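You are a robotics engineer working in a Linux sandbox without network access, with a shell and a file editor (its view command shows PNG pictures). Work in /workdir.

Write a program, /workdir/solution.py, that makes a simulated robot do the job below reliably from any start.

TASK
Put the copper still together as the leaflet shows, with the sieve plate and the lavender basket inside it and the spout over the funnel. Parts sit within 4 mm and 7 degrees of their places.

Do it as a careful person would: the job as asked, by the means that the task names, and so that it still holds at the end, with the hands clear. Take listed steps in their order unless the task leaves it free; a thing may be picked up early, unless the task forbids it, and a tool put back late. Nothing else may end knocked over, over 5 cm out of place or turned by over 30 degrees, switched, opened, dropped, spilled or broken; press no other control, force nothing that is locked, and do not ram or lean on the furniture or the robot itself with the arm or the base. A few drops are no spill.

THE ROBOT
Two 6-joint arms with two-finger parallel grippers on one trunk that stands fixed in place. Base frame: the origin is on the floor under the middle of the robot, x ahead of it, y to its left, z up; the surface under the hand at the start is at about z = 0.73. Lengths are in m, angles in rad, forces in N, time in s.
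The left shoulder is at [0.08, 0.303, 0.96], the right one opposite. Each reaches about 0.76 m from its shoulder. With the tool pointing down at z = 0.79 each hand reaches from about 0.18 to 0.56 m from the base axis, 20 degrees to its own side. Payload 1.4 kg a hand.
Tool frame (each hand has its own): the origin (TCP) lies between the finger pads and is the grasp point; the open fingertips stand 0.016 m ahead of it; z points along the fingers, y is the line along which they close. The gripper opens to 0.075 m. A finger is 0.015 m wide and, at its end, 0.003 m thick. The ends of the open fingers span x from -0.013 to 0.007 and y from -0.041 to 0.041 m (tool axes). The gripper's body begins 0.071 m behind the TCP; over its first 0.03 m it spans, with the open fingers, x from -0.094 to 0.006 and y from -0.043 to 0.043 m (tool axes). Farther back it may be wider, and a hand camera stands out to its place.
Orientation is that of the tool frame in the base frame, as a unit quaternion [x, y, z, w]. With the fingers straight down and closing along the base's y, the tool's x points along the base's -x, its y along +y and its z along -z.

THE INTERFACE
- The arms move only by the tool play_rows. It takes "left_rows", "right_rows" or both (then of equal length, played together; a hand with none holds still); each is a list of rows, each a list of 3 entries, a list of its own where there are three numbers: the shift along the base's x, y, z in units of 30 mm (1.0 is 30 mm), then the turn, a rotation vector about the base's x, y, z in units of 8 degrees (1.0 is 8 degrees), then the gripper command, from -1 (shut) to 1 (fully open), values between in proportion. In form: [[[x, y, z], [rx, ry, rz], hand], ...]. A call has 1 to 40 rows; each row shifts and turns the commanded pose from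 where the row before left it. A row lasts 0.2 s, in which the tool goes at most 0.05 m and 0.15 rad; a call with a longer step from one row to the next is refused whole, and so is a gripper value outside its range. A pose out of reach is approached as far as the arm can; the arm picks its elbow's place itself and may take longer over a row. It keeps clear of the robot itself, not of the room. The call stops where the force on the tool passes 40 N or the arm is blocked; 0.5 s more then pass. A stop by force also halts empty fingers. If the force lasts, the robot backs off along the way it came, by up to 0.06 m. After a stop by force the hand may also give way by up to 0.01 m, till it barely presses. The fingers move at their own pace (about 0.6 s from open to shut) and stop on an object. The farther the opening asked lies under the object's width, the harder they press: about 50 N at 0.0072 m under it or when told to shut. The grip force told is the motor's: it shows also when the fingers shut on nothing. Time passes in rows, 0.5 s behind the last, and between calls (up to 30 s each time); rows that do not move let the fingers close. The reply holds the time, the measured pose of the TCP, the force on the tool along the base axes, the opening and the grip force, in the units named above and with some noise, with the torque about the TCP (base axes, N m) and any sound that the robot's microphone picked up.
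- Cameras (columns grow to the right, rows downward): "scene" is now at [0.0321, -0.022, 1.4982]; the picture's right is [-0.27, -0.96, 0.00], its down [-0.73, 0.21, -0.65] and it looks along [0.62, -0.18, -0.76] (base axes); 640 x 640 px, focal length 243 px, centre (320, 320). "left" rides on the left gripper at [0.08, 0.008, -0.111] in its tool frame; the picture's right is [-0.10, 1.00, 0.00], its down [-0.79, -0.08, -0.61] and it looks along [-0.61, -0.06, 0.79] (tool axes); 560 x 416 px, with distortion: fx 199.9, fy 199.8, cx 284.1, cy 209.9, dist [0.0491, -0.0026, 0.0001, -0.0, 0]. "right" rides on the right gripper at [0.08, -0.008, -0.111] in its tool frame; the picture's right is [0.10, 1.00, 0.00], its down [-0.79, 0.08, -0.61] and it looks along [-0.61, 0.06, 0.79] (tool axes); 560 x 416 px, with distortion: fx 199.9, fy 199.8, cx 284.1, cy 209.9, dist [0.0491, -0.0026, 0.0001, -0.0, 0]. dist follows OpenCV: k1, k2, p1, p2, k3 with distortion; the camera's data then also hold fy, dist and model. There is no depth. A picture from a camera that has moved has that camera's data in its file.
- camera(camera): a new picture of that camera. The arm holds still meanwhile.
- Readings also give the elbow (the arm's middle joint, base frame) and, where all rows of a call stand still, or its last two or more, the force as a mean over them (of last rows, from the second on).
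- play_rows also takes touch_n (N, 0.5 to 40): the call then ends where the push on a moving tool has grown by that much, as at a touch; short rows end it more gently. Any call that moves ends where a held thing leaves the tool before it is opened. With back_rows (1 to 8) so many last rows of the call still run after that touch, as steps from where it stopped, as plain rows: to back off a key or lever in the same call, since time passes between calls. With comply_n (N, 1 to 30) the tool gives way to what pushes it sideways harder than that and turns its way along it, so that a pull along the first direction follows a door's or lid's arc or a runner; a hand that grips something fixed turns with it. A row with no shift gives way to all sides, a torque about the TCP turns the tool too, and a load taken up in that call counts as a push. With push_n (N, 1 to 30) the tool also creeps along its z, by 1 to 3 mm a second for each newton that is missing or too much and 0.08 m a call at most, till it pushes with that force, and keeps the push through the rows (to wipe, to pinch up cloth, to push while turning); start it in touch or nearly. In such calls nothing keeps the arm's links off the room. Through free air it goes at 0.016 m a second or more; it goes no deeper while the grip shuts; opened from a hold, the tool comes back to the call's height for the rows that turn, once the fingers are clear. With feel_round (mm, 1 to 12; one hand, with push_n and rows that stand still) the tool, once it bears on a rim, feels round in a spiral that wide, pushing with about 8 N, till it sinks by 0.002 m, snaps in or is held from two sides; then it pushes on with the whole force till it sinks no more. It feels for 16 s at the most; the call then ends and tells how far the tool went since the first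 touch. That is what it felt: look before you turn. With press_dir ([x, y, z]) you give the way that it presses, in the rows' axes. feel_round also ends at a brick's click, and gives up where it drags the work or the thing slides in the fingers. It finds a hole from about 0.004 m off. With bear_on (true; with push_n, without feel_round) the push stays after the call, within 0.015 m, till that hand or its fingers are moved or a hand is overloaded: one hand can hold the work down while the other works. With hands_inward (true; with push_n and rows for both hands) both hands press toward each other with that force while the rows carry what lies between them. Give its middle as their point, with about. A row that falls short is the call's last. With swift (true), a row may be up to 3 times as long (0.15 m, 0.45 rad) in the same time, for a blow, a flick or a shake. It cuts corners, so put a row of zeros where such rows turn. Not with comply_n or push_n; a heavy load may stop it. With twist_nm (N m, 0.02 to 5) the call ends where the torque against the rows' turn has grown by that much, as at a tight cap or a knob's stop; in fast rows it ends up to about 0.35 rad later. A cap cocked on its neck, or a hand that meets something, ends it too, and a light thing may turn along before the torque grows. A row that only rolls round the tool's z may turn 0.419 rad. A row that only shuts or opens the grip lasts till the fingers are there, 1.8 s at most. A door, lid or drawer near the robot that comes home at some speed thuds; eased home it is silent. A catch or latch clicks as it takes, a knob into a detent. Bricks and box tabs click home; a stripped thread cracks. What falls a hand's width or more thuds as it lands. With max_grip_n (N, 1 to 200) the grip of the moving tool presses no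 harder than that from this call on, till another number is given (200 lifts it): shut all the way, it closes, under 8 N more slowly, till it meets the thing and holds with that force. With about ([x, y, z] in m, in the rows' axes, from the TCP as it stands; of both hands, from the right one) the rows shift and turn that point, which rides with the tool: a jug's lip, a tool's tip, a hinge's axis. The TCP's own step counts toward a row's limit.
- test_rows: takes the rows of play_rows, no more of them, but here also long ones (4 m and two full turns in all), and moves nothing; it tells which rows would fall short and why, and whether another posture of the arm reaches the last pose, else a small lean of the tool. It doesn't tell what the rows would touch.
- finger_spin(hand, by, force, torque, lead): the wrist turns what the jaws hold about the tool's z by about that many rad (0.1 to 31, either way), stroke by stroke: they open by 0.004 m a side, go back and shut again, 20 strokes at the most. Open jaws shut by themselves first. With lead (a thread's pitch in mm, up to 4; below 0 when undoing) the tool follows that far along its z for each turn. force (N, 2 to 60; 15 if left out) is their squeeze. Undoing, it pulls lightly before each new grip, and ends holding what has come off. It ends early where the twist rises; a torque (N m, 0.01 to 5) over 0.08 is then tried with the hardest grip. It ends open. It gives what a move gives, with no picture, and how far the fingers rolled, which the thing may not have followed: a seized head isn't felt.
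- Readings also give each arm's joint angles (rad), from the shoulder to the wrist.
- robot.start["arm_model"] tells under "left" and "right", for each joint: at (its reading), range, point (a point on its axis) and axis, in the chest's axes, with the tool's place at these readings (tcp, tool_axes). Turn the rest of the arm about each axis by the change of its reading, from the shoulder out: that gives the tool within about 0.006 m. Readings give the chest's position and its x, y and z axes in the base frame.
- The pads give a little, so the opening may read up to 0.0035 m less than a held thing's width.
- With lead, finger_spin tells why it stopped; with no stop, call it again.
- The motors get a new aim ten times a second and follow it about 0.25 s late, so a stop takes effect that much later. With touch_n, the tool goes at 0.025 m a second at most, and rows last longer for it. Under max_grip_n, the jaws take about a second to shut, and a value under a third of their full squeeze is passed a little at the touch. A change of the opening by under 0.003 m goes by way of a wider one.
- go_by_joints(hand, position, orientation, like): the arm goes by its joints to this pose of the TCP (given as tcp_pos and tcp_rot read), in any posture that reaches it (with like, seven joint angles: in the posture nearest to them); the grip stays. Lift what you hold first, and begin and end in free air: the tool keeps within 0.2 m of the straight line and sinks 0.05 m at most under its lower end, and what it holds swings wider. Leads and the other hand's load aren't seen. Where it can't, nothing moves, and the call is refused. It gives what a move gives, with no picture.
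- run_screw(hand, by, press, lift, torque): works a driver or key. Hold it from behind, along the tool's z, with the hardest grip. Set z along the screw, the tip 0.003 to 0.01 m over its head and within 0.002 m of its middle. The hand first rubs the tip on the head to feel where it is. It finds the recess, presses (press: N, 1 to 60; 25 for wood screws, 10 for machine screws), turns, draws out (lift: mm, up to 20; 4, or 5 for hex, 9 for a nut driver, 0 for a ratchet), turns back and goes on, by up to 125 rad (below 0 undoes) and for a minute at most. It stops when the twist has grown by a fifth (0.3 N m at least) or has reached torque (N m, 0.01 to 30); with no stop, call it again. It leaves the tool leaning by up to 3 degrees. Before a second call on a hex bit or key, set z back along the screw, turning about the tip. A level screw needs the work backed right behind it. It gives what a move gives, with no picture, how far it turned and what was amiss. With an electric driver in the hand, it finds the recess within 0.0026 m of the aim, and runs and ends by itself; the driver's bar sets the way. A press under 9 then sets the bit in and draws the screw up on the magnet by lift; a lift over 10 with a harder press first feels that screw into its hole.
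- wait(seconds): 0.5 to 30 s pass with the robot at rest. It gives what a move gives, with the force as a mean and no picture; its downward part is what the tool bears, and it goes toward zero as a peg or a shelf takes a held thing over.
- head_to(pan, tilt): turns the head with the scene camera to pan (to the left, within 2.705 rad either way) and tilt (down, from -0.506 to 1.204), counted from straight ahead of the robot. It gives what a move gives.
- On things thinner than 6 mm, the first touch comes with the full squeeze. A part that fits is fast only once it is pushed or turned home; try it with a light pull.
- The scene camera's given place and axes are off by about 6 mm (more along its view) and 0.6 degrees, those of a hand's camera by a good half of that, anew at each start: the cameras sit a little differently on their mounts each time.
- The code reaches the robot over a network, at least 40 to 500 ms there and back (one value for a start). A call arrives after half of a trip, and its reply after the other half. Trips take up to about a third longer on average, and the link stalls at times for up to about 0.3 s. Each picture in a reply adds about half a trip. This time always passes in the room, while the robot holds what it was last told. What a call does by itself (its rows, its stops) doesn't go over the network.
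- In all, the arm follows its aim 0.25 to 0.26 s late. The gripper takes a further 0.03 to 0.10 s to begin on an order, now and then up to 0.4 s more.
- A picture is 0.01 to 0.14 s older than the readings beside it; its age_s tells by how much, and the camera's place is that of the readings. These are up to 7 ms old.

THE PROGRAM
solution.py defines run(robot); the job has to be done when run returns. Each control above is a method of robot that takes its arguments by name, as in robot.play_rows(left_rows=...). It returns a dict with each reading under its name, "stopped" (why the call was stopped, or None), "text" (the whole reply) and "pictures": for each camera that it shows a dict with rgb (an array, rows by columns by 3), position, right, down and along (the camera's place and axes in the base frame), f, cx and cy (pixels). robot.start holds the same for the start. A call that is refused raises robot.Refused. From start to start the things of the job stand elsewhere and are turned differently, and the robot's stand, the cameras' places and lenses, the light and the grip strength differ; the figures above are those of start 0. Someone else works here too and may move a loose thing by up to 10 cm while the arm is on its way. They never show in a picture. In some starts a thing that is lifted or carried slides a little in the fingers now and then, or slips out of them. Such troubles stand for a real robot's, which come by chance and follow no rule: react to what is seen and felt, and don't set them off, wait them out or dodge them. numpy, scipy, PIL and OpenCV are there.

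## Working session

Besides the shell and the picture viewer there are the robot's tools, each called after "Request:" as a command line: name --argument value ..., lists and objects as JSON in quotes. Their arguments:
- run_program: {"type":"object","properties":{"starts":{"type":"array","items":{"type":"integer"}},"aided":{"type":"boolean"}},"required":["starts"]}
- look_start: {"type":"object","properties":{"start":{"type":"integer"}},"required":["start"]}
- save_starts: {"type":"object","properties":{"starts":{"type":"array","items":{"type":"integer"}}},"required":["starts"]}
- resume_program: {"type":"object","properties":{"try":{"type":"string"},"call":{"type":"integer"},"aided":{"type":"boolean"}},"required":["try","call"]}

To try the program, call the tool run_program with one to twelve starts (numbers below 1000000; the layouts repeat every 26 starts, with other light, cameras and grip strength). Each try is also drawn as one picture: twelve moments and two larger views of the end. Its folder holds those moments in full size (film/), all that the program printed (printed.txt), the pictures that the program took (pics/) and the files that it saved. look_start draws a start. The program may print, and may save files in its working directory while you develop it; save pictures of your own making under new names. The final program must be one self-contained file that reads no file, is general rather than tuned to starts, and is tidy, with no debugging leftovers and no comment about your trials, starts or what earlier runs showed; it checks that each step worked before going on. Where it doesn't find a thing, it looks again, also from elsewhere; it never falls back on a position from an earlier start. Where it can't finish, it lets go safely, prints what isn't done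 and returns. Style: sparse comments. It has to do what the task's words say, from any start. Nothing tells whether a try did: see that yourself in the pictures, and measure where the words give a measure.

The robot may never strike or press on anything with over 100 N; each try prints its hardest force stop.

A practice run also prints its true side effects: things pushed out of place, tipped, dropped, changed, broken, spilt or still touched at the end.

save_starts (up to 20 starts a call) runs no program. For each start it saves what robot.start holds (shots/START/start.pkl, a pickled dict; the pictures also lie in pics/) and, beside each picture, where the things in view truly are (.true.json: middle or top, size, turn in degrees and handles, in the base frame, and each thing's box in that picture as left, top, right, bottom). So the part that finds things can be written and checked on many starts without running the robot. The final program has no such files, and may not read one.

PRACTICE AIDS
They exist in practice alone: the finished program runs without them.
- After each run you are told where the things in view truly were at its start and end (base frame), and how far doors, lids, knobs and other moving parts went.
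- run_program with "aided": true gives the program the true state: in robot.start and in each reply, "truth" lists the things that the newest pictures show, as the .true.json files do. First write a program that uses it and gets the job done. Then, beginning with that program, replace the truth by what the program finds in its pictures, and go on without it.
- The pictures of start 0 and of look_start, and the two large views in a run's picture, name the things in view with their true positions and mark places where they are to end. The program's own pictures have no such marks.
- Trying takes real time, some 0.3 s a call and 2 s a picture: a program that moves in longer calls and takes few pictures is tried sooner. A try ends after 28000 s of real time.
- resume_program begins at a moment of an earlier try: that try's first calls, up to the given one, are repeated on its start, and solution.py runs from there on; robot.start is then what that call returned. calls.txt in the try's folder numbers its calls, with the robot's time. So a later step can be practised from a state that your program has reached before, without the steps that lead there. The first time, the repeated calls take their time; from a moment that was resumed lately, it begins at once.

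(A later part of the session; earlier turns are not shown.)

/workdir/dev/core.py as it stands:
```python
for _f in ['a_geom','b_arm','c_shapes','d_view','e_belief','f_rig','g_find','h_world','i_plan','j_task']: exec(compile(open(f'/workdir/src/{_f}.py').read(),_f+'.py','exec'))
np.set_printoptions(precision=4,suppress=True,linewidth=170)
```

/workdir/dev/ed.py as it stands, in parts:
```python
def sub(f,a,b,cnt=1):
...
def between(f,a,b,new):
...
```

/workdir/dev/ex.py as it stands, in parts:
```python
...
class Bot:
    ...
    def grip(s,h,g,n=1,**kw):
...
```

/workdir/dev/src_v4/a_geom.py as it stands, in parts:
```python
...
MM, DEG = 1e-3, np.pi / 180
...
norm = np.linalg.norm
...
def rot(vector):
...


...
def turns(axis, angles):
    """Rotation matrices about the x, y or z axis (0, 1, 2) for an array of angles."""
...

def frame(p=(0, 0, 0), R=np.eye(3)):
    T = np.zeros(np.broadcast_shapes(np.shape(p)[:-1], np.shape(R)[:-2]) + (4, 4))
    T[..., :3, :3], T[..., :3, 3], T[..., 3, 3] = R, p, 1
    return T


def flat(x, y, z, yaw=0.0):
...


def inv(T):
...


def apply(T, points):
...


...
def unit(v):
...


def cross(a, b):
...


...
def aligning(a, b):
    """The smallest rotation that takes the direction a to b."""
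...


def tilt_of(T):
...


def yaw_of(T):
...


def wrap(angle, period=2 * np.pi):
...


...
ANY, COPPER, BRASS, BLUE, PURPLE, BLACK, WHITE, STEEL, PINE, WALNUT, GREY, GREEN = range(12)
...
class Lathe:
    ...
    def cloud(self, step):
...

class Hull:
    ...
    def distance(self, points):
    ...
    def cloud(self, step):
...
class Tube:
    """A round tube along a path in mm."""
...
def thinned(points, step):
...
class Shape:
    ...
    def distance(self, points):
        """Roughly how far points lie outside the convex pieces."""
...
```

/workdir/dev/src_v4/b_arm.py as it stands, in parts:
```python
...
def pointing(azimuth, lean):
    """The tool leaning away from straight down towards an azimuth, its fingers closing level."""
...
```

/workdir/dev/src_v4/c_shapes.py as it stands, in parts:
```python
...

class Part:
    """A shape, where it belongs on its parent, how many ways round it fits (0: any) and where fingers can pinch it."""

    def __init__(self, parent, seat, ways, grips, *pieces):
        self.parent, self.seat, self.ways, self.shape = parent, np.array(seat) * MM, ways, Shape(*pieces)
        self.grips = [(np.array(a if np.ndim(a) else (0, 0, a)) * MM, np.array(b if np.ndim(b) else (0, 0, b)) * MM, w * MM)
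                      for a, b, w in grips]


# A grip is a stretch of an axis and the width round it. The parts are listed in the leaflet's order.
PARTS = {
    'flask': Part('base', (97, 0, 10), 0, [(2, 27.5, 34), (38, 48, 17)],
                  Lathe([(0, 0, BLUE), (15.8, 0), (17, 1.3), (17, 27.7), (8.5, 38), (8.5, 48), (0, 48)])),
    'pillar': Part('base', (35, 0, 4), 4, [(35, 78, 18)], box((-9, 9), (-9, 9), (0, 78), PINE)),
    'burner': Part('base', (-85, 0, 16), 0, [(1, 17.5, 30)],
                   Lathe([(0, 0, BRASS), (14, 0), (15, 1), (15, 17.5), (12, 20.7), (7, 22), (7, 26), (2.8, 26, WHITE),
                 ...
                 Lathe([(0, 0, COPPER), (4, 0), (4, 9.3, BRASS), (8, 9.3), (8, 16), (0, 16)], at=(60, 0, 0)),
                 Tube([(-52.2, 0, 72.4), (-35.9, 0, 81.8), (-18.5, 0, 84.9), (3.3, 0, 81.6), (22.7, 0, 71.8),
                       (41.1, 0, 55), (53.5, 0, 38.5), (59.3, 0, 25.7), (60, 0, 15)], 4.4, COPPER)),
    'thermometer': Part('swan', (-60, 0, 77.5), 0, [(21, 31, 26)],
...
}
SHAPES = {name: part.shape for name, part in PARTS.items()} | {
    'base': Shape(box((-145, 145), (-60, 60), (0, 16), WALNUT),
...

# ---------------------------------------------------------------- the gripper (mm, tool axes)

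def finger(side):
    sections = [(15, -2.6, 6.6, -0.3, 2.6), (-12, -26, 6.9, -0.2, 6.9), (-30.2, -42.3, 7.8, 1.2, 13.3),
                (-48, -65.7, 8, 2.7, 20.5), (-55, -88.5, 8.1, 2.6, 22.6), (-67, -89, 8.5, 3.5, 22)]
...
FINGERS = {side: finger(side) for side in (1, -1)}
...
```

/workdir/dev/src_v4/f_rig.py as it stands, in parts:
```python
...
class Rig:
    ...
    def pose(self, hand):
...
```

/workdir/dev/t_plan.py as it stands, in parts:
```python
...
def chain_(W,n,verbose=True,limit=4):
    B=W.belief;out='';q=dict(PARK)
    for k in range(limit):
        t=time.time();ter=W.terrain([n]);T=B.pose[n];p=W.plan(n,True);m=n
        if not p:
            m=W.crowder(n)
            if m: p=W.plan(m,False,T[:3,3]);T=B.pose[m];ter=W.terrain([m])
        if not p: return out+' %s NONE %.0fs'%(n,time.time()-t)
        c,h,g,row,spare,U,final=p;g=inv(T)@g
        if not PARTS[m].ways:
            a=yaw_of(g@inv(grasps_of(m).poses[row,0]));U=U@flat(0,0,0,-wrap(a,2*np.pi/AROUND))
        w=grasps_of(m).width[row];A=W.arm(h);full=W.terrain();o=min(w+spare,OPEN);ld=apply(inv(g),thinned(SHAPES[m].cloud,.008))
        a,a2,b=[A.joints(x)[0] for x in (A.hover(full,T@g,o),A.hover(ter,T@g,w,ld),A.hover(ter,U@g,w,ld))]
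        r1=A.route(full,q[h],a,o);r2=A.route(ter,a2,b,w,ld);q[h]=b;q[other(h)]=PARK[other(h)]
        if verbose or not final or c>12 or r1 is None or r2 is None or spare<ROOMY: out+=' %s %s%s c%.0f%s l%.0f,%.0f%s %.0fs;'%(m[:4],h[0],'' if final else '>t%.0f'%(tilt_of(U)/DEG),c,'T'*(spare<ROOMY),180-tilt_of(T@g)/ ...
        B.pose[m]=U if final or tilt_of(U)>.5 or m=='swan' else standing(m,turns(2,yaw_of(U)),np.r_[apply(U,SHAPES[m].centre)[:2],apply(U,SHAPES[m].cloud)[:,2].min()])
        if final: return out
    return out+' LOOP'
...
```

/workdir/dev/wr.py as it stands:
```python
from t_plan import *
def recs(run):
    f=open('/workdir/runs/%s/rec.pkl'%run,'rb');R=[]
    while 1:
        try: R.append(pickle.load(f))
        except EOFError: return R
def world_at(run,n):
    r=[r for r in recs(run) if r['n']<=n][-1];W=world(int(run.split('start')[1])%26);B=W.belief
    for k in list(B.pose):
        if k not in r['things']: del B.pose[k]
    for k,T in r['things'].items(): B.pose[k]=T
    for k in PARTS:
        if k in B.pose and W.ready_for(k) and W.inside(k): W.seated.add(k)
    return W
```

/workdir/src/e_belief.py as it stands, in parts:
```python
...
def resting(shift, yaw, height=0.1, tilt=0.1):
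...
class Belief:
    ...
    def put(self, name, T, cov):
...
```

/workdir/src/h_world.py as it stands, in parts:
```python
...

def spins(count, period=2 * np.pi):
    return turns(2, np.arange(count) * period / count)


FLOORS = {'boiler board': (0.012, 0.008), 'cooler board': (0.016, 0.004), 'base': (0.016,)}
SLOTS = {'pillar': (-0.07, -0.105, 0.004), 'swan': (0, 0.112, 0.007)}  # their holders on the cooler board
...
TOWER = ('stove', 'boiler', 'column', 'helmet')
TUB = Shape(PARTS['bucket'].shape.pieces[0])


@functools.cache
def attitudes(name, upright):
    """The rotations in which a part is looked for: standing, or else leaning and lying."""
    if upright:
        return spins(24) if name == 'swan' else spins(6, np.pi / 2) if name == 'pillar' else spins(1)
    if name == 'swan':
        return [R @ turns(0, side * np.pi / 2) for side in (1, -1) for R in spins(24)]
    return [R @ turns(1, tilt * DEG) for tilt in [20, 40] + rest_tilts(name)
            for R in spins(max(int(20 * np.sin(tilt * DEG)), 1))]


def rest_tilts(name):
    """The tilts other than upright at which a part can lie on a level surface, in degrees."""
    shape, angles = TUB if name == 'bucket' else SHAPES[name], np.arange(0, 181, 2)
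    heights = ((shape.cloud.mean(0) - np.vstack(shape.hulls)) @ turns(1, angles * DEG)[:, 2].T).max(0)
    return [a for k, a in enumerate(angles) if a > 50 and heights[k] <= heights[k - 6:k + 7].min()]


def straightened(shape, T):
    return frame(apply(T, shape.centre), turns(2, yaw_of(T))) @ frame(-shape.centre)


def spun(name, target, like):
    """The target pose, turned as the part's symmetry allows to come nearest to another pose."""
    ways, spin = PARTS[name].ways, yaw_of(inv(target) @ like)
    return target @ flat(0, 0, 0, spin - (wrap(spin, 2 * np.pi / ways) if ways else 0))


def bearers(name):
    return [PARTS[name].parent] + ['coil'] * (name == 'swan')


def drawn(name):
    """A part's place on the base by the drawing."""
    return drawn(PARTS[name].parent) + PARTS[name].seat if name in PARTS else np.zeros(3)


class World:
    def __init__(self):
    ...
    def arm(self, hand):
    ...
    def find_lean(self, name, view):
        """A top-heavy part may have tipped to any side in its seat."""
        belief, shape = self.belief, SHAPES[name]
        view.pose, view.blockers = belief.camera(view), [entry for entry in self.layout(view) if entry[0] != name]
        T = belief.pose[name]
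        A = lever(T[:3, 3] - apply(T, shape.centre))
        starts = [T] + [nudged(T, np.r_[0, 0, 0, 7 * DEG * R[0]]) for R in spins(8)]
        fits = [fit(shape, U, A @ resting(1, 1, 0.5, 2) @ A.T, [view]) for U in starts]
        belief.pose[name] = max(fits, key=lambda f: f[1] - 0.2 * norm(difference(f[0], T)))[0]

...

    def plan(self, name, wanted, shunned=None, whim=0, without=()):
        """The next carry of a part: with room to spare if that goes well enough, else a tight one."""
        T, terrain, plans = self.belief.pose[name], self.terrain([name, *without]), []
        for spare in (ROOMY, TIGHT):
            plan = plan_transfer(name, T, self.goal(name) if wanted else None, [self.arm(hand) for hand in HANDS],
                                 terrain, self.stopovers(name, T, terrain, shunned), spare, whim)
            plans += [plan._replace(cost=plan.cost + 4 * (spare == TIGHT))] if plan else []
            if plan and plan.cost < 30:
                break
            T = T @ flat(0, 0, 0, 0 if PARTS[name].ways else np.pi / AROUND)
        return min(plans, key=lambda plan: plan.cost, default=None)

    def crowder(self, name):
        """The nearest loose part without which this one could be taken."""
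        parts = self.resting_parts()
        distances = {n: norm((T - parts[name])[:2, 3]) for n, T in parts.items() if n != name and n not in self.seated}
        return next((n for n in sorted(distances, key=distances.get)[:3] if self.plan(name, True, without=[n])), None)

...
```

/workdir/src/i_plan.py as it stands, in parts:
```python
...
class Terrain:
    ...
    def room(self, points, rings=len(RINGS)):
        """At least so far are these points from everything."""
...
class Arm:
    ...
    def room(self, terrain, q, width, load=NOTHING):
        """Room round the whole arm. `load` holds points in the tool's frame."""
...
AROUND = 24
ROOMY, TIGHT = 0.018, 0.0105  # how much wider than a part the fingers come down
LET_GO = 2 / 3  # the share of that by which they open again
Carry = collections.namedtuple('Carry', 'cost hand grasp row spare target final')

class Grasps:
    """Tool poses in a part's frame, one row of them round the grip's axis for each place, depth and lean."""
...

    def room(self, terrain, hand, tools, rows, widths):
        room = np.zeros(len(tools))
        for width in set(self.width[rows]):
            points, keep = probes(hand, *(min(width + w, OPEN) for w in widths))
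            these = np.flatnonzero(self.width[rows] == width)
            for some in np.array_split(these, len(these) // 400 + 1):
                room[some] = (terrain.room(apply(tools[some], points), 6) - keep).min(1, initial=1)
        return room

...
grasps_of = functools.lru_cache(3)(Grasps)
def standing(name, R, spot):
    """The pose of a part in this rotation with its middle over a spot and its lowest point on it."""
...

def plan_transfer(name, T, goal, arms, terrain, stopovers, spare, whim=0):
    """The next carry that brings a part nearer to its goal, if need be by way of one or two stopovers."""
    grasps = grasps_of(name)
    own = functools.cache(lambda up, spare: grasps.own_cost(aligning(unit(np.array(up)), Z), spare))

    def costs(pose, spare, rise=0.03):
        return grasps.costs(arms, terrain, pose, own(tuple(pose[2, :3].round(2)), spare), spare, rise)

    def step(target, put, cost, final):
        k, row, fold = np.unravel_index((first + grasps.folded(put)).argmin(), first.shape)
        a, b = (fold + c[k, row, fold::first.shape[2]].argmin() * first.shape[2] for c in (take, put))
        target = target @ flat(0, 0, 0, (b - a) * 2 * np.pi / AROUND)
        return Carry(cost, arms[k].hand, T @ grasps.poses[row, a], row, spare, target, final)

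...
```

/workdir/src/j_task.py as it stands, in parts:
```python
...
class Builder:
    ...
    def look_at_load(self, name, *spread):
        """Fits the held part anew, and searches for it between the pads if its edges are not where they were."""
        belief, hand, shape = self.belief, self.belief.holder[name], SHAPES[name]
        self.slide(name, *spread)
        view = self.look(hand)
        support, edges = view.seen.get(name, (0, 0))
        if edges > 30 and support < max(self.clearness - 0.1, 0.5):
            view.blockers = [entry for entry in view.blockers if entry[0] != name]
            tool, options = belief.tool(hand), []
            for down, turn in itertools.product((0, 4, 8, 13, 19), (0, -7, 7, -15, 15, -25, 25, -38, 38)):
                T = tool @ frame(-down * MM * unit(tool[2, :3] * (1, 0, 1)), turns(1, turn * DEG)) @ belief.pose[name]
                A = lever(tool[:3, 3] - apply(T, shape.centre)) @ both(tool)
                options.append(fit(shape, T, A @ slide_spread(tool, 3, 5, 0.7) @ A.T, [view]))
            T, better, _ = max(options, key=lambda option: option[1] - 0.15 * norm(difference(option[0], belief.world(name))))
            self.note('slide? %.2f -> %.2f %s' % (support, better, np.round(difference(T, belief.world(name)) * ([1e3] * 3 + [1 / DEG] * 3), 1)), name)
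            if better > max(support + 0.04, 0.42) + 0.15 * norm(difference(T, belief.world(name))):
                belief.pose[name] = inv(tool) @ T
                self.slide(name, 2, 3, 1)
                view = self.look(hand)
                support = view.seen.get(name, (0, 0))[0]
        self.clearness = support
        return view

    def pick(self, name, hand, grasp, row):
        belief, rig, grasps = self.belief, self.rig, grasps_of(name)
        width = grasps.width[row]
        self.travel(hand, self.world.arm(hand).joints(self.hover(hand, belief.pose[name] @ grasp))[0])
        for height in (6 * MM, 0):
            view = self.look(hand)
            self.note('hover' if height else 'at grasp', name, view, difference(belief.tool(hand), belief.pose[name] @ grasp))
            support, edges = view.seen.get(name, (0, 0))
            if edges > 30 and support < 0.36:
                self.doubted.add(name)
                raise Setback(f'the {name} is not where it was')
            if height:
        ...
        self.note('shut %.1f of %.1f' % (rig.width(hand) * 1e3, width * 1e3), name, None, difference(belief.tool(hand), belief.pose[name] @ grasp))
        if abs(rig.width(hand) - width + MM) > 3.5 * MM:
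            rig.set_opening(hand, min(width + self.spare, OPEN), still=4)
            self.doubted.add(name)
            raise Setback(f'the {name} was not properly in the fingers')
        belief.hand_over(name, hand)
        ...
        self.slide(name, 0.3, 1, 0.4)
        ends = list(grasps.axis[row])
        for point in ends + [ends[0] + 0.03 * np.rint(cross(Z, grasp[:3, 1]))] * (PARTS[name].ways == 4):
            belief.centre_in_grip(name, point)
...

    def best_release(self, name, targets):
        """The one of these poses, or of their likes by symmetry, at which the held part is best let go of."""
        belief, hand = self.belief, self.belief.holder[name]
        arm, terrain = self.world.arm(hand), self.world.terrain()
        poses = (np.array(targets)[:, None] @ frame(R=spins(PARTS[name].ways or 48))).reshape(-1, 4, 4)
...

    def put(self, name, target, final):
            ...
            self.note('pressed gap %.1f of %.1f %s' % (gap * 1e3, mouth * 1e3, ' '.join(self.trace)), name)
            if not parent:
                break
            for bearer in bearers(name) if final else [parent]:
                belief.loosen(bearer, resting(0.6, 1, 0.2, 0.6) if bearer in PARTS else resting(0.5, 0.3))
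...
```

```bash
cd /workdir/dev; python - <<'E'
from core import *
import time
for n in PARTS:
    if n=='swan': continue
    shape, angles = TUB if n == 'bucket' else SHAPES[n], np.arange(0, 181, 2)
    h = ((shape.cloud.mean(0) - np.vstack(shape.hulls)) @ turns(1, angles * DEG)[:, 2].T).max(0)
    mx=[(int(a),round(h[k]*1e3,1)) for k,a in enumerate(angles) if h[k]>=h[max(k-6,0):k+7].max()]
    mn=[(int(a),round(h[k]*1e3,1)) for k,a in enumerate(angles) if h[k]<=h[max(k-6,0):k+7].min()]
    t=time.time();g=Grasps(n)
    print(n,'rest',mn,'tip',mx,len(g.poses),'%.1fs'%(time.time()-t))
s=SHAPES['swan'];c=s.cloud.mean(0);print(c)
for a in range(-180,181,10):
    print(a,end=': ')
    print([round(((c-np.vstack(s.hulls))@(turns(0,a*DEG)@turns(1,b*DEG))[2]).max()*1e3) for b in range(-60,61,15)])
t=time.time();g=Grasps('swan');print(len(g.poses),time.time()-t)
E
cat ed.py
```

```text
flask rest [(0, np.float64(19.9)), (90, np.float64(16.9)), (180, np.float64(28.1))] tip [(38, np.float64(25.4)), (164, np.float64(29.3))] 286 0.1s
pillar rest [(0, np.float64(39.0)), (90, np.float64(9.0)), (180, np.float64(39.0))] tip [(12, np.float64(40.0)), (168, np.float64(40.0))] 324 0.1s
burner rest [(0, np.float64(12.3)), (90, np.float64(15.0)), (132, np.float64(14.6)), (180, np.float64(18.7))] tip [(52, np.float64(18.8)), (110, np.float64(15.8)), (172, np.float64(18.9))] 243 0.1s
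funnel rest [(0, np.float64(19.8)), (60, np.float64(13.8)), (180, np.float64(10.2))] tip [(12, np.float64(20.3)), (120, np.float64(19.7))] 81 0.0s
stove rest [(0, np.float64(25.4)), (90, np.float64(28.6)), (180, np.float64(22.6))] tip [(48, np.float64(38.2)), (128, np.float64(36.5))] 243 0.1s
bucket rest [(0, np.float64(26.5)), (90, np.float64(28.4)), (180, np.float64(33.5))] tip [(46, np.float64(38.8)), (140, np.float64(43.4))] 324 2.5s
boiler rest [(0, np.float64(33.6)), (116, np.float64(35.0)), (180, np.float64(36.4))] tip [(36, np.float64(41.2)), (150, np.float64(42.1))] 62 0.1s
coil rest [(0, np.float64(25.1)), (92, np.float64(24.8)), (180, np.float64(52.9))] tip [(46, np.float64(34.7)), (170, np.float64(53.7))] 381 0.2s
sieve rest [(0, np.float64(8.8)), (116, np.float64(12.6)), (180, np.float64(17.7))] tip [(62, np.float64(19.1)), (164, np.float64(18.4))] 68 0.0s
column rest [(0, np.float64(26.5)), (90, np.float64(21.7)), (180, np.float64(25.5))] tip [(32, np.float64(31.4)), (140, np.float64(33.1))] 324 0.1s
basket rest [(0, np.float64(12.1)), (90, np.float64(17.4)), (118, np.float64(17.2)), (180, np.float64(25.9))] tip [(58, np.float64(20.6)), (102, np.float64(17.8)), (168, np.float64(26.3))] 306 0.1s
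helmet rest [(0, np.float64(24.1)), (56, np.float64(27.9)), (122, np.float64(24.9)), (180, np.float64(31.9))] tip [(36, np.float64(29.6)), (82, np.float64(28.5)), (164, np.float64(33.2))] 42 0.0s
thermometer rest [(0, np.float64(23.1)), (64, np.float64(12.5)), (90, np.float64(12.9)), (180, np.float64(7.9))] tip [(6, np.float64(23.3)), (122, np.float64(15.1))] 81 0.0s
[-0.0045 -0.      0.0596]
-180: [44, 33, 28, 28, 31, 47, 59, 68, 72]
-170: [43, 33, 28, 27, 33, 47, 59, 67, 71]
-160: [41, 31, 27, 26, 33, 46, 57, 64, 68]
-150: [38, 29, 25, 24, 32, 44, 54, 60, 63]
-140: [35, 27, 23, 22, 30, 40, 49, 55, 57]
-130: [30, 23, 20, 19, 27, 36, 43, 48, 50]
-120: [25, 19, 16, 16, 23, 30, 36, 39, 41]
-110: [20, 14, 12, 14, 19, 24, 27, 30, 31]
-100: [14, 10, 9, 12, 14, 17, 18, 20, 20]
-90: [9, 9, 9, 9, 9, 9, 9, 9, 9]
-80: [17, 15, 13, 13, 17, 19, 21, 22, 22]
-70: [24, 21, 16, 18, 25, 30, 34, 36, 36]
-60: [31, 26, 20, 24, 33, 40, 45, 48, 48]
-50: [38, 31, 23, 29, 41, 51, 57, 60, 60]
-40: [43, 35, 26, 34, 48, 59, 67, 71, 69]
-30: [47, 39, 29, 38, 54, 66, 75, 79, 78]
-20: [51, 42, 31, 40, 57, 71, 81, 85, 84]
-10: [53, 44, 32, 41, 59, 74, 85, 89, 88]
0: [53, 45, 33, 42, 60, 75, 86, 90, 89]
10: [53, 44, 32, 41, 59, 74, 85, 89, 88]
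20: [51, 42, 31, 40, 57, 71, 81, 85, 84]
30: [47, 39, 29, 37, 54, 66, 75, 79, 78]
40: [43, 35, 26, 34, 48, 59, 67, 70, 69]
50: [38, 31, 23, 29, 41, 51, 57, 60, 60]
60: [31, 26, 20, 24, 33, 40, 45, 48, 48]
70: [24, 21, 16, 18, 25, 30, 34, 35, 36]
80: [17, 15, 13, 13, 17, 19, 21, 22, 22]
90: [9, 9, 9, 9, 9, 9, 9, 9, 9]
100: [14, 10, 9, 12, 14, 17, 18, 20, 20]
110: [20, 14, 12, 14, 19, 24, 27, 30, 31]
120: [25, 19, 16, 16, 23, 30, 36, 39, 41]
130: [30, 23, 20, 19, 27, 36, 43, 48, 50]
140: [35, 27, 23, 22, 30, 40, 49, 55, 57]
150: [38, 29, 25, 24, 32, 44, 54, 60, 63]
160: [41, 31, 27, 26, 33, 46, 57, 64, 68]
170: [43, 33, 28, 27, 33, 47, 59, 67, 71]
180: [44, 33, 28, 28, 31, 47, 59, 68, 72]
484 1.1459376811981201
def sub(f,a,b,cnt=1):
    f='/workdir/src/'+f;s=open(f).read();assert s.count(a)>=1,(f,a[:60]);open(f,'w').write(s.replace(a,b) if cnt==0 else s.replace(a,b,cnt))
def between(f,a,b,new):
    f='/workdir/src/'+f;s=open(f).read();i=s.index(a);j=s.index(b,i) if b else len(s);open(f,'w').write(s[:i]+new+s[j:])
J,W,P,V,B,F,R='j_task.py','h_world.py','i_plan.py','d_view.py','e_belief.py','g_find.py','f_rig.py'
```

```bash
cd /workdir/dev; rm -rf src_v5; cp -r ../src src_v5; grep -n 'grasps_of\|\.row\|SQUAT\|rest_tilts\|\.grips' ../src/*.py *.py | cut -c1-170; cat core.py
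```

```text
../src/c_shapes.py:10:        self.grips = [(np.array(a if np.ndim(a) else (0, 0, a)) * MM, np.array(b if np.ndim(b) else (0, 0, b)) * MM, w * MM)
../src/d_view.py:128:        self.rows, self.points, self.pixels = rows, points, view.project(points)[0]
../src/d_view.py:153:        for rgb, colour in ((near, self.rows[:, 12:13]), (far, self.rows[:, 13:14])):
../src/g_find.py:63:        for at, colour in ((near, outline.rows[:, 12]), (far, outline.rows[:, 13])):
../src/h_world.py:29:    return [R @ turns(1, tilt * DEG) for tilt in [20, 40] + rest_tilts(name)
../src/h_world.py:33:def rest_tilts(name):
../src/i_plan.py:153:        for a, b, width in part.grips:
../src/i_plan.py:225:grasps_of = functools.lru_cache(3)(Grasps)
../src/i_plan.py:236:    grasps = grasps_of(name)
../src/i_plan.py:275:SQUAT = ('burner', 'basket', 'sieve', 'flask', 'stove', 'bucket', 'coil')
../src/i_plan.py:283:    lying = [turns(1, tilt * DEG) for tilt in rest_tilts(name) if tilt < 170]
../src/i_plan.py:286:    rocking = [(turns(1, 20 * DEG), upright, 6)] * (name in SQUAT and not PARTS[name].ways)
../src/j_task.py:295:        belief, rig, grasps = self.belief, self.rig, grasps_of(name)
../src/j_task.py:461:            self.rig.opening[hand] = min(grasps_of(name).width[plan.row] + plan.spare, OPEN)
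../src/j_task.py:470:            self.pick(name, hand, grasp, plan.row)
fitfinger.py:32:            for i,(r,g) in enumerate(zip(o.rows,o.jacobian[:,:3]*MM)):
fitshape.py:115:                        m=o.rows[:,14]//100==j;J=np.zeros((len(o),len(slot[n,j,'s'])));J[m]=shapejac(s,S[n].pieces[j],o.rows[m],g[m]);Js.append(J);idx.app
t_att.py:4:    Rs=[turns(0,a*np.pi/2) for a in (1,-1)] if n=='swan' else [turns(1,a*DEG) for a in rest_tilts(n)]
t_g.py:4:    t=time.time();g=grasps_of(n);t1=time.time();o=g.own_cost(np.eye(3),SPARE);print(n,g.poses.shape,np.isfinite(g.cost).sum(),np.isfinite(o).sum(),o.min().round(
t_p8.py:3:W=world(s,n);B=W.belief;arms=[W.arm(h) for h in HANDS];ter=W.terrain([n]);T=B.pose[n];G=grasps_of(n);goal=W.goal(n)
t_p9.py:3:W=world(s,n);B=W.belief;ter=W.terrain([n]);T=B.pose[n];G=grasps_of(n)
t_plan.py:19:            a=yaw_of(g@inv(grasps_of(m).poses[row,0]));U=U@flat(0,0,0,-wrap(a,2*np.pi/AROUND))
t_plan.py:20:        w=grasps_of(m).width[row];A=W.arm(h);full=W.terrain();o=min(w+spare,OPEN);ld=apply(inv(g),thinned(SHAPES[m].cloud,.008))
t_plan2.py:11:    s,n=a.split(':');s=int(s);W,B,V=state(s,n);ter=W.terrain([n]);g=grasps_of(n)
t_plan3.py:4:    c,h,g,row,U,final=plan_transfer(n,T,W.goal(n),ter,functools.cache(lambda:W.free_spots(n,ter)));w=grasps_of(n).width[row]
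for _f in ['a_geom','b_arm','c_shapes','d_view','e_belief','f_rig','g_find','h_world','i_plan','j_task']: exec(compile(open(f'/workdir/src/{_f}.py').read(),_f+'.py','exec'))
np.set_printoptions(precision=4,suppress=True,linewidth=170)
```

```bash
cd /workdir; cat src/e_belief.py
```

```text
# ---------------------------------------------------------------- estimation

def variances(*sigmas):
    return np.diag(np.concatenate([np.atleast_1d(s) for s in sigmas]) ** 2.0)


def loose(shift, turn):
    return variances([shift * MM] * 3, [turn * DEG] * 3)


def resting(shift, yaw, height=0.1, tilt=0.1):
    return variances(np.array([shift, shift, height]) * MM, np.array([tilt, tilt, yaw]) * DEG)


def both(R):
    return np.kron(np.eye(2), R[:3, :3])


ZEROS, PLAY, GIVE, STAND, LENS = slice(0, 6), slice(6, 12), slice(12, 17), slice(17, 23), slice(23, 29)
BACKLASH, SLACK = 2.1e-3, np.array([1.8, 0.8, 1.2, 1.5, 1.2, 1.2]) * 1e-3
COMPLIANCE = np.array([0.011, 0.009, 0.052, 0.12, 0.08])
ARM_PRIOR = variances(np.array([1, 1.3, 1.5, 2.5, 2.5, 2.5]) * DEG, SLACK, [0.004, 0.005, 0.015, 0.04, 0.05],
                      [5 * MM] * 3, np.array([0.7, 1, 0.01]) * DEG, np.array([2.5, 2.5, 4]) * MM, [0.5 * DEG] * 3)
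HEAD_PRIOR = variances(np.array([6, 6, 12]) * MM, [0.8 * DEG] * 3)


def model_error(shape, T, view):
    """How wrong a fit may be however many edges it has. Size tells little of distance, and ovals little of pitch."""
    centre = apply(T, shape.centre)
    sight = centre - view.pose[:3, 3]
    cov = variances([0.08 * MM + 4e-4 * norm(sight)] * 3, [0.15 * MM / shape.radius] * 3)
    cov[:3, :3] += np.outer(sight, sight) * (0.7 * MM / shape.girth) ** 2
    pitch = cross(unit(sight), T[:3, 2])
    cov[3:, 3:] += np.outer(pitch, pitch) * (2.5 * DEG * (0.021 / shape.radius) ** 2) ** 2
    return lever(centre) @ cov @ lever(centre).T


class Belief:
    """One Kalman filter over the arms' errors (joint zeros, play, sag, camera mount) and the poses of all things."""

    def __init__(self):
        self.error = {'left': np.zeros(29), 'right': np.zeros(29), 'scene': np.zeros(6)}
        self.q = {hand: np.zeros(6) for hand in HANDS}
        self.lag = {hand: 0.0 for hand in HANDS}
        self.pose, self.holder, self.slot, self.start, self.cov = {}, {}, {}, {}, np.zeros((0, 0))
        self.last_seen = {}
        self.forget_certainty()

    def forget_certainty(self):
        """Makes room for going through the same pictures again, without drifting from the nominal robot."""
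        priors = {'left': ARM_PRIOR, 'right': ARM_PRIOR, 'scene': HEAD_PRIOR}
        if self.start:
            self.correct(-sum(self.cov[:, self.slot[name]] @ (self.start[name] / np.diag(priors[name])) for name in priors))
        for name, prior in priors.items():
            self.reset(name, prior)
            self.error[name][PLAY] = 0
            self.start[name] = self.error[name].copy()

    def reset(self, name, cov):
        if name not in self.slot:
            self.slot[name] = slice(len(self.cov), len(self.cov) + len(cov))
            self.cov = np.pad(self.cov, (0, len(cov)))
        s = self.slot[name]
        self.cov[s], self.cov[:, s] = 0, 0
        self.cov[s, s] = cov

    def put(self, name, T, cov):
        self.pose[name] = T
        self.holder.pop(name, None)
        self.reset(name, cov)

    def drop(self, name):
        self.last_seen[name] = self.world(name)
        del self.pose[name]
        self.holder.pop(name, None)

    def loosen(self, name, cov):
        self.cov[self.slot[name], self.slot[name]] += cov

    def advance(self, hand, q):
        """Takes a new joint reading. The first joint lags by its backlash; other play is forgotten with distance."""
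        keep = np.exp(-norm(q - self.q[hand]) / 0.3)
        s = np.arange(PLAY.start, PLAY.stop) + self.slot[hand].start
        self.lag[hand] = np.clip(self.lag[hand] + self.q[hand][0] - q[0], -BACKLASH, BACKLASH)
        self.q[hand] = q
        self.error[hand][PLAY] *= keep
        self.cov[s] *= keep
        self.cov[:, s] *= keep
        self.cov[s, s] += (1 - keep ** 2) * SLACK ** 2

    def bend(self, hand, q):
        e = self.error[hand]
        return e[ZEROS] + e[PLAY] + sag(hand, q) @ (COMPLIANCE + e[GIVE]) + self.lag[hand] * np.eye(6)[0]

    def joints(self, hand):
        return self.q[hand] + self.bend(hand, self.q[hand])

    def reading_for(self, hand, joints):
        return joints - self.bend(hand, joints - self.bend(hand, joints))

    def stand(self, hand):
        """Where the arm is really mounted, as a motion of its nominal place."""
        return nudged(frame(root(hand)), self.error[hand][STAND]) @ frame(-root(hand))

    def tool(self, hand):
        return self.stand(hand) @ forward(hand, self.joints(hand))

    def lens(self, name):
        e = self.error[name][-6:]
        return frame(e[:3], rot(e[3:]))

    def world(self, name):
        return self.tool(self.holder[name]) @ self.pose[name] if name in self.holder else self.pose[name]

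    def camera(self, view):
        return (self.tool(view.name) @ MOUNT[view.name] if view.name in HANDS else view.told) @ self.lens(view.name)

    def tool_jacobian(self, hand):
        points, axes, _ = chain(hand, self.joints(hand))
        stand = self.stand(hand)
        points, axes = apply(stand, points), axes @ stand[:3, :3].T
        S = np.vstack([cross(points, axes).T, axes.T])
        A = np.zeros((6, len(self.cov)))
        A[:, self.slot[hand]] = np.hstack([S, S, S @ sag(hand, self.q[hand]), lever(points[0]), np.zeros((6, 6))])
        return A

    def camera_jacobian(self, view):
        A = self.tool_jacobian(view.name) if view.name in HANDS else np.zeros((6, len(self.cov)))
        stop = self.slot[view.name].stop
        A[:, stop - 6:stop] = lever(view.pose[:3, 3]) @ both(view.pose)
        return A

    def jacobian(self, name):
        """How the state twists a thing, or a hand, about the world's origin."""
        if name in HANDS:
            return self.tool_jacobian(name)
        hand = self.holder.get(name)
        A = self.tool_jacobian(hand) if hand else np.zeros((6, len(self.cov)))
        A[:, self.slot[name]] = lever(self.world(name)[:3, 3]) @ (both(self.tool(hand)) if hand else np.eye(6))
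        return A

    def hand_over(self, name, hand):
        """From now on the thing rides with this hand, or rests in the world if there is none."""
        T, A = self.world(name), self.jacobian(name)
        A = lever(-T[:3, 3]) @ (A - self.tool_jacobian(hand) if hand else A)
        self.holder.pop(name, None)
        if hand:
            self.holder[name] = hand
            T, A = inv(self.tool(hand)) @ T, both(self.tool(hand)).T @ A
        F = np.eye(len(self.cov))
        F[self.slot[name]] = A
        self.pose[name], self.cov = T, F @ self.cov @ F.T

    def correct(self, step):
        for name, s in self.slot.items():
            if name in self.error:
                self.error[name] += step[s]
            elif name in self.pose:
                self.pose[name] = nudged(self.pose[name], step[s])

    def measure(self, A, miss, noise):
        gain = np.linalg.solve(A @ self.cov @ A.T + noise, A @ self.cov).T
        self.cov = self.cov - gain @ A @ self.cov
        self.cov = (self.cov + self.cov.T) / 2
        self.correct(gain @ miss)

    def expect(self, name, T, noise, parent=None):
        """A thing should be at this pose, which is as uncertain as its parent's."""
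        now, A = self.world(name), self.jacobian(name) - (self.jacobian(parent) if parent else 0)
        self.measure(lever(-now[:3, 3]) @ A, difference(T, now), noise)

    def centre_in_grip(self, name, point):
        """This point of a held thing lies midway between the pads."""
        T, A = self.pose[name], np.zeros((1, len(self.cov)))
        A[0, self.slot[name]] = np.r_[Y, cross(T[:3, :3] @ point, Y)]
        self.loosen(name, np.outer(A[0, self.slot[name]], A[0, self.slot[name]]) * (2 * MM) ** 2)
        self.measure(A, -apply(T, point)[1:2], variances(0.25 * MM))

    def observe(self, view, layout):
        """Fits all things to the edges of a picture. `layout` lists name, shape and pose of what may be in it."""
        identity, total, seen = np.eye(len(self.cov)), np.zeros(len(self.cov)), {}
        for lap in range(4):
            view.pose, view.blockers = self.camera(view), layout(view)
            camera, groups = self.camera_jacobian(view), []
            for name, shape, T in view.blockers:
                owner = name.split(':')[0]
                if name.endswith(':') or not view.may_show(shape, T):
                    continue
                outline = Outline(view, shape, T, name)
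                if len(outline) >= 8:
                    A = self.jacobian(owner) - camera
                    doubt = np.sqrt(dot(outline.jacobian @ (A @ self.cov @ A.T), outline.jacobian))
                    doubt = np.minimum(doubt, (20, 2, 1, 1)[lap])
                    outline.search(min(int(3 + 2.5 * doubt.max()), 36))
                    groups.append((name, outline, A, doubt, model_error(shape, T, view)))
            if not groups:
                return {}
            step = np.zeros(len(self.cov))
            if lap == 0 and np.median(np.concatenate([g[3] for g in groups])) > 2.5:
                step, ease = self.best_guess(groups, camera), (0.3, 0.2, 0.15, 0.1)
            else:
                ease = (1, 0.7, 0.5, 0.35, 0.2, 0.1, 0, 0, 0)
            for share in ease:
                H, b = np.zeros_like(identity), np.zeros(len(identity))
                for name, outline, A, doubt, floor in groups:
                    J, blur = outline.jacobian, np.hypot(0.6, share * doubt)
                    moved = J @ (A @ step)
                    sure, miss = outline.match(moved, blur)
                    weighted = J.T * sure / blur ** 2
                    damp = np.linalg.inv(np.eye(6) + weighted @ J @ floor)
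                    H += A.T @ (damp @ weighted @ J) @ A
                    b += A.T @ (damp @ weighted @ (miss + moved + J @ (A @ total)))
                posterior = np.linalg.solve(identity + self.cov @ H, self.cov)
                step = posterior @ b - total
            self.correct(step)
            total += step
            moves = {g[0]: g[1].jacobian @ (g[2] @ step) for g in groups}
            seen = {g[0]: (g[1].support(moves[g[0]]), g[1].weight.sum()) for g in groups}
            if max(np.percentile(abs(m), 80) for m in moves.values()) < 1.2 and ease[-1] == 0:
                break
        self.cov = (posterior + posterior.T) / 2
        view.pose, view.blockers = self.camera(view), layout(view)
        return seen

    def best_guess(self, groups, camera):
        """Searches the camera poses that the belief allows for the one whose edges fit best."""
        spread_ = camera @ self.cov @ camera.T
        gain = self.cov @ camera.T @ np.linalg.inv(spread_)
        every = max(sum(len(g[1]) for g in groups) // 400, 1)
        J = np.vstack([g[1].jacobian @ (g[2] @ gain) for g in groups])[::every]
        found = np.vstack([g[1].found for g in groups])[::every]
        trust = np.vstack([g[1].trust * g[1].weight[:, None] for g in groups])[::every]
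        rng, factor = np.random.default_rng(0), np.linalg.cholesky(spread_)
        offsets = np.arange(-60, 61)
        guesses = rng.normal(size=(3000, 6))
        for blur, jitter in ((4, 0.35), (3, 0.2), (2, 0.1), (1.5, 0.05), (1.2, 0)):
            table = (trust[..., None] * np.exp(-0.5 * ((found[..., None] - offsets) / blur) ** 2)).max(1)
            moved = np.clip(np.rint(guesses @ (J @ factor).T).astype(int) + 60, 0, 120)
            score = table[np.arange(len(J)), moved].sum(1) - 0.5 * dot(guesses, guesses)
            best = guesses[np.argsort(-score)[:30]]
            guesses = np.repeat(best, 40, 0) + jitter * rng.normal(size=(1200, 6))
        return gain @ factor @ best[0]
```

```bash
cd /workdir/dev; python - <<'E'
from ed import *
C='c_shapes.py'
between(C,'class Part:','# A grip is a stretch','''class Part:
    """A shape, where it belongs on its parent, how many ways round it fits (0: any) and where to pinch it."""

    def __init__(self, parent, seat, ways, grips, *pieces):
        self.parent, self.seat, self.ways, self.grips = parent, np.array(seat) * MM, ways, grips
        self.shape = Shape(*pieces)


SWAN_PATH = [(-52.2, 0, 72.4), (-35.9, 0, 81.8), (-18.5, 0, 84.9), (3.3, 0, 81.6), (22.7, 0, 71.8), (41.1, 0, 55),
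             (53.5, 0, 38.5), (59.3, 0, 25.7), (60, 0, 15)]
''')
sub(C,'''                 Tube([(-52.2, 0, 72.4), (-35.9, 0, 81.8), (-18.5, 0, 84.9), (3.3, 0, 81.6), (22.7, 0, 71.8),
                       (41.1, 0, 55), (53.5, 0, 38.5), (59.3, 0, 25.7), (60, 0, 15)], 4.4, COPPER)),''','''                 Tube(SWAN_PATH, 4.4, COPPER)),''')
sub(C,'''SHAPES = {name: part.shape''','''MAKESHIFT_GRIPS = {
    'pillar': [(0, 35, 18)], 'funnel': [(0, 9.4, 8.6)], 'stove': [(0, 26, 58)], 'bucket': [(10, 32, 56.6)],
    'boiler': [(0, 4, 54)], 'coil': [(0, 20, 48.5)], 'sieve': [(-1, 3, 34)], 'column': [(0, 8, 33.6), (8, 22, 42)],
    'helmet': [(0, 8, 33.6), (18, 26, 55)], 'thermometer': [(2, 19, 5.8)],
    'swan': [((60, 0, 9.3), (60, 0, 16), 16), ((-60, 0, 65), (-60, 0, 76), 18)]
            + [(SWAN_PATH[k], SWAN_PATH[k + 1], 8.8) for k in (1, 3, 4, 5)],
}
SHAPES = {name: part.shape''')
between(P,'Carry = collections','    def room(self, terrain, hand, tools','''Carry = collections.namedtuple('Carry', 'cost hand grasp axis width spare target final')


class Grasps:
    """Tool poses in a part's frame, one row of them round the grip's axis for each place, depth and lean."""

    def __init__(self, name, makeshift):
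        self.name, self.ways = name, PARTS[name].ways or AROUND
        depths = np.array([1, 5.5, 10] + [11.8] * makeshift) * MM
        grips = [(grip, 0) for grip in PARTS[name].grips] + [(grip, 3) for grip in MAKESHIFT_GRIPS.get(name, []) * makeshift]
        rows = [row for grip, penalty in grips for row in self.rows(*grip, depths, penalty)]
        self.poses, self.cost, self.width, self.axis = map(np.array, zip(*rows))

    def rows(self, a, b, width, depths, penalty):
        a, b = (end * MM * Z if np.isscalar(end) else np.array(end) * MM for end in (a, b))
        axis, length, width = frame(a, aligning(Z, unit(b - a))), norm(b - a), width * MM
        cloud, around = thinned(SHAPES[self.name].cloud, 4 * MM), np.arange(AROUND) * 2 * np.pi / AROUND
        sites = [length / 2] if length < 0.012 else np.linspace(4 * MM, length - 4 * MM, int(length / 0.015) + 2)
        for site, depth, lean in itertools.product(sites, depths, np.arange(-130, 131, 10) * DEG):
            poses = axis @ frame(site * Z, pointing(around, lean)) @ frame(-depth * Z)
            x, _, z = apply(inv(poses[0]), np.linspace(a, b, 30)).T
            contact = length * ((z < 0.0135) & (z > -0.015) & (x < 0.005) & (x > 0.867 * z - 0.0135)).mean()
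            near = apply(inv(poses if self.ways == 1 else poses[:1]), cloud[norm(cloud - poses[0, :3, 3], axis=1) < 0.07])
            near[..., 1] = abs(near[..., 1]) - width / 2
            pinched = np.min([p.distance(near).min(-1) for p in FINGERS[1].pieces[:2]], 0) < -1.2 * MM
            cost = penalty + 2.5 * max(1 - contact / 0.014, 0) + 3 * (depth > 0.011) + np.where(pinched, np.inf, 0 * around)
            if self.ways == 4:
                cost += np.where(np.arange(AROUND) % 6, np.inf, 60 * site)
            if contact > 3.5 * MM and np.isfinite(cost).any():
                yield poses, cost, width, np.array([a, b])

''')
sub(P,'''def plan_transfer(name, T, goal, arms, terrain, stopovers, spare, whim=0):''','''def plan_transfer(grasps, T, goal, arms, terrain, stopovers, spare, whim):''')
sub(P,'''    grasps = grasps_of(name)
    own =''','''    name = grasps.name
    own =''')
sub(P,'T @ grasps.poses[row, a], row, spare, target, final)','T @ grasps.poses[row, a], grasps.axis[row], grasps.width[row], spare, target, final)')
between(P,"SQUAT = (",None,'''

@functools.cache
def rolling(name):
    """For each whole degree of tilt, the tilt at which a part comes to rest on level ground."""
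    shape, rest = TUB if name == 'bucket' else SHAPES[name], np.arange(181)
    heights = ((shape.cloud.mean(0) - np.vstack(shape.hulls)) @ turns(1, rest * DEG)[:, 2].T).max(0)
    downhill = np.array([min(rest[max(k - 6, 0):k + 7], key=heights.__getitem__) for k in rest])
    for _ in range(40):
        rest = downhill[rest]
    return 90 + 0 * rest if name == 'swan' else rest


def rest_tilts(name):
    return sorted(set(rolling(name)) - {0})


def toppled(name, T):
    """Where a part comes to rest that is let go of at this pose on level ground."""
    shape, tilt = SHAPES[name], tilt_of(T)
    R = rot(unit(cross(Z, T[:3, 2])) * (rolling(name)[round(tilt / DEG)] * DEG - tilt)) @ T[:3, :3]
    return standing(name, R, np.r_[apply(T, shape.centre)[:2], apply(T, shape.cloud)[:, 2].min()])


def relay_attitudes(name, T):
    """Groups of ways to put a part down for a while: its rotation at release and at rest, and how many yaws to try."""
    if name == 'swan':
        return [[(R, R, 8) for R in turns(0, np.array([-90, 90]) * DEG)]]
    upright, rests, ways = np.eye(3), [tilt for tilt in rest_tilts(name) if tilt < 170], PARTS[name].ways
    rolls = spins(4)[1:] if ways == 1 else [upright]
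    lying = [turns(1, tilt * DEG) @ R for tilt in rests for R in rolls]
    if ways == 1 and abs(tilt_of(T) - np.pi / 2) < 0.1:
        lying = [T[:3, :3]]
    falls = [(rest + 0.55 * (np.flatnonzero(rolling(name) == rest)[-1] - rest), rest) for rest in [0] + rests]
    falling = [(turns(1, release * DEG) @ R, turns(1, rest * DEG) @ R, 6) for release, rest in falls for R in rolls
               if rest + 10 < release < tilt_of(T) / DEG]
    return [[(upright, upright, {0: 1, 4: 5, 1: 8}[ways])], [(R, R, 8) for R in lying], falling]
''')
between(W,'def rest_tilts(name):','def straightened','')
between(W,'def spins(count','FLOORS =','')
sub(W,"TUB = Shape(PARTS['bucket'].shape.pieces[0])\n",'')
sub(C,"\n\n\n# ---------------------------------------------------------------- the gripper","\nTUB = Shape(PARTS['bucket'].shape.pieces[0])\n\n\n# ---------------------------------------------------------------- the gripper")
sub('a_geom.py','def frame(p=','''def spins(count, period=2 * np.pi):
    return turns(2, np.arange(count) * period / count)


def frame(p=''')
between(W,'    def plan(self, name','    def crowder','''    def plan(self, name, wanted, shunned=None, whim=0, without=()):
        """The next carry of a part: with room to spare if that goes well enough, else tight or by a makeshift grip."""
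        T, terrain, plans = self.belief.pose[name], self.terrain([name, *without]), []
        goal, arms = self.goal(name) if wanted else None, [self.arm(hand) for hand in HANDS]
        for makeshift, spare in itertools.product((False, True)[:2 - len(without)], (ROOMY, TIGHT)):
            stopovers = self.stopovers(name, T, terrain, shunned)
            plan = plan_transfer(grasps_of(name, makeshift), T, goal, arms, terrain, stopovers, spare, whim)
            plans += [plan._replace(cost=plan.cost + 4 * (spare == TIGHT))] if plan else []
            if any(plan.cost < (30 if spare == ROOMY and not makeshift else 45) for plan in plans):
                break
            T = T @ flat(0, 0, 0, 0 if PARTS[name].ways else np.pi / AROUND)
        return min(plans, key=lambda plan: plan.cost, default=None)

''')
sub(J,'''    def pick(self, name, hand, grasp, row):
        belief, rig, grasps = self.belief, self.rig, grasps_of(name)
        width = grasps.width[row]
''','''    def pick(self, name, hand, grasp, axis, width):
        belief, rig = self.belief, self.rig
''')
sub(J,'''        ends = list(grasps.axis[row])
        for point in ends + [ends[0] + 0.03''','''        for point in [*axis] + [axis[0] + 0.03''')
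sub(J,'min(grasps_of(name).width[plan.row] + plan.spare, OPEN)','min(plan.width + plan.spare, OPEN)')
sub(J,'self.pick(name, hand, grasp, plan.row)','self.pick(name, hand, grasp, plan.axis, plan.width)')
sub(J,'''        T = belief.pose[name]
        if not parent and tilt_of(T) < 30 * DEG:
            belief.put(name, straightened(shape, T), resting(3, 3, 3, 1))
            belief.pose[name][2, 3] = apply(T, shape.cloud)[:, 2].min()
''','''        if not parent:
            belief.put(name, toppled(name, belief.pose[name]), resting(3, 3, 3, 1))
''')
sub(J,"belief, hand, shape = self.belief, self.belief.holder[name], SHAPES[name]\n        opening","belief, hand = self.belief, self.belief.holder[name]\n        opening")
E
python - <<'E'
import re
s=open('t_plan.py').read()
s=s.replace("c,h,g,row,spare,U,final=p;g=inv(T)@g","c,h,g,ax,w,spare,U,final=p;g=inv(T)@g")
s=s.replace("""        if not PARTS[m].ways:
            a=yaw_of(g@inv(grasps_of(m).poses[row,0]));U=U@flat(0,0,0,-wrap(a,2*np.pi/AROUND))
        w=grasps_of(m).width[row];""","""        if not PARTS[m].ways:
            a=np.arctan2(-g[0,1],g[1,1]);U=U@flat(0,0,0,-wrap(a,2*np.pi/AROUND))
        """)
s=s.replace("U if final or tilt_of(U)>.5 or m=='swan' else standing(m,turns(2,yaw_of(U)),np.r_[apply(U,SHAPES[m].centre)[:2],apply(U,SHAPES[m].cloud)[:,2].min()])","U if final or (m=='swan' and tilt_of(U)<.2) else toppled(m,U)")
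s=s.replace("out+=' %s %s%s c%.0f%s l","out+=' %s w%.0f %s%s c%.0f%s l").replace("%(m[:4],h[0],","%(m[:4],w*1e3,h[0],")
open('t_plan.py','w').write(s)
E
export OMP_NUM_THREADS=1 OPENBLAS_NUM_THREADS=1
python - <<'E'
from wr import *
for n in PARTS: print(n,[int(a) for a in rest_tilts(n)],[(round(tilt_of(a)/DEG),round(tilt_of(b)/DEG)) for a,b,_ in relay_attitudes(n,frame(R=turns(0,np.pi)))[-1]])
W=world_at('024_start10',540);print(chain_(W,'swan',True,5))
E
```

```text
flask [90, 180] [(21, 0), (130, 90)]
pillar [90, 180] [(132, 90)]
burner [90, 133, 180] [(29, 0), (100, 90), (154, 133)]
funnel [59, 180] [(93, 59)]
stove [90, 180] [(26, 0), (111, 90)]
bucket [90, 180] [(25, 0), (25, 0), (25, 0), (117, 90), (117, 90), (117, 90)]
boiler [116, 180] [(19, 0), (134, 116)]
coil [91, 180] [(25, 0), (134, 91)]
sieve [115, 180] [(34, 0), (142, 115)]
column [89, 180] [(18, 0), (117, 89)]
basket [90, 118, 180] [(31, 0), (146, 118)]
helmet [55, 71, 122, 180] [(19, 0), (145, 122)]
swan [90] [(90, 90), (90, 90)]
thermometer [64, 90, 180] [(107, 90)]
 swan NONE 98s
```

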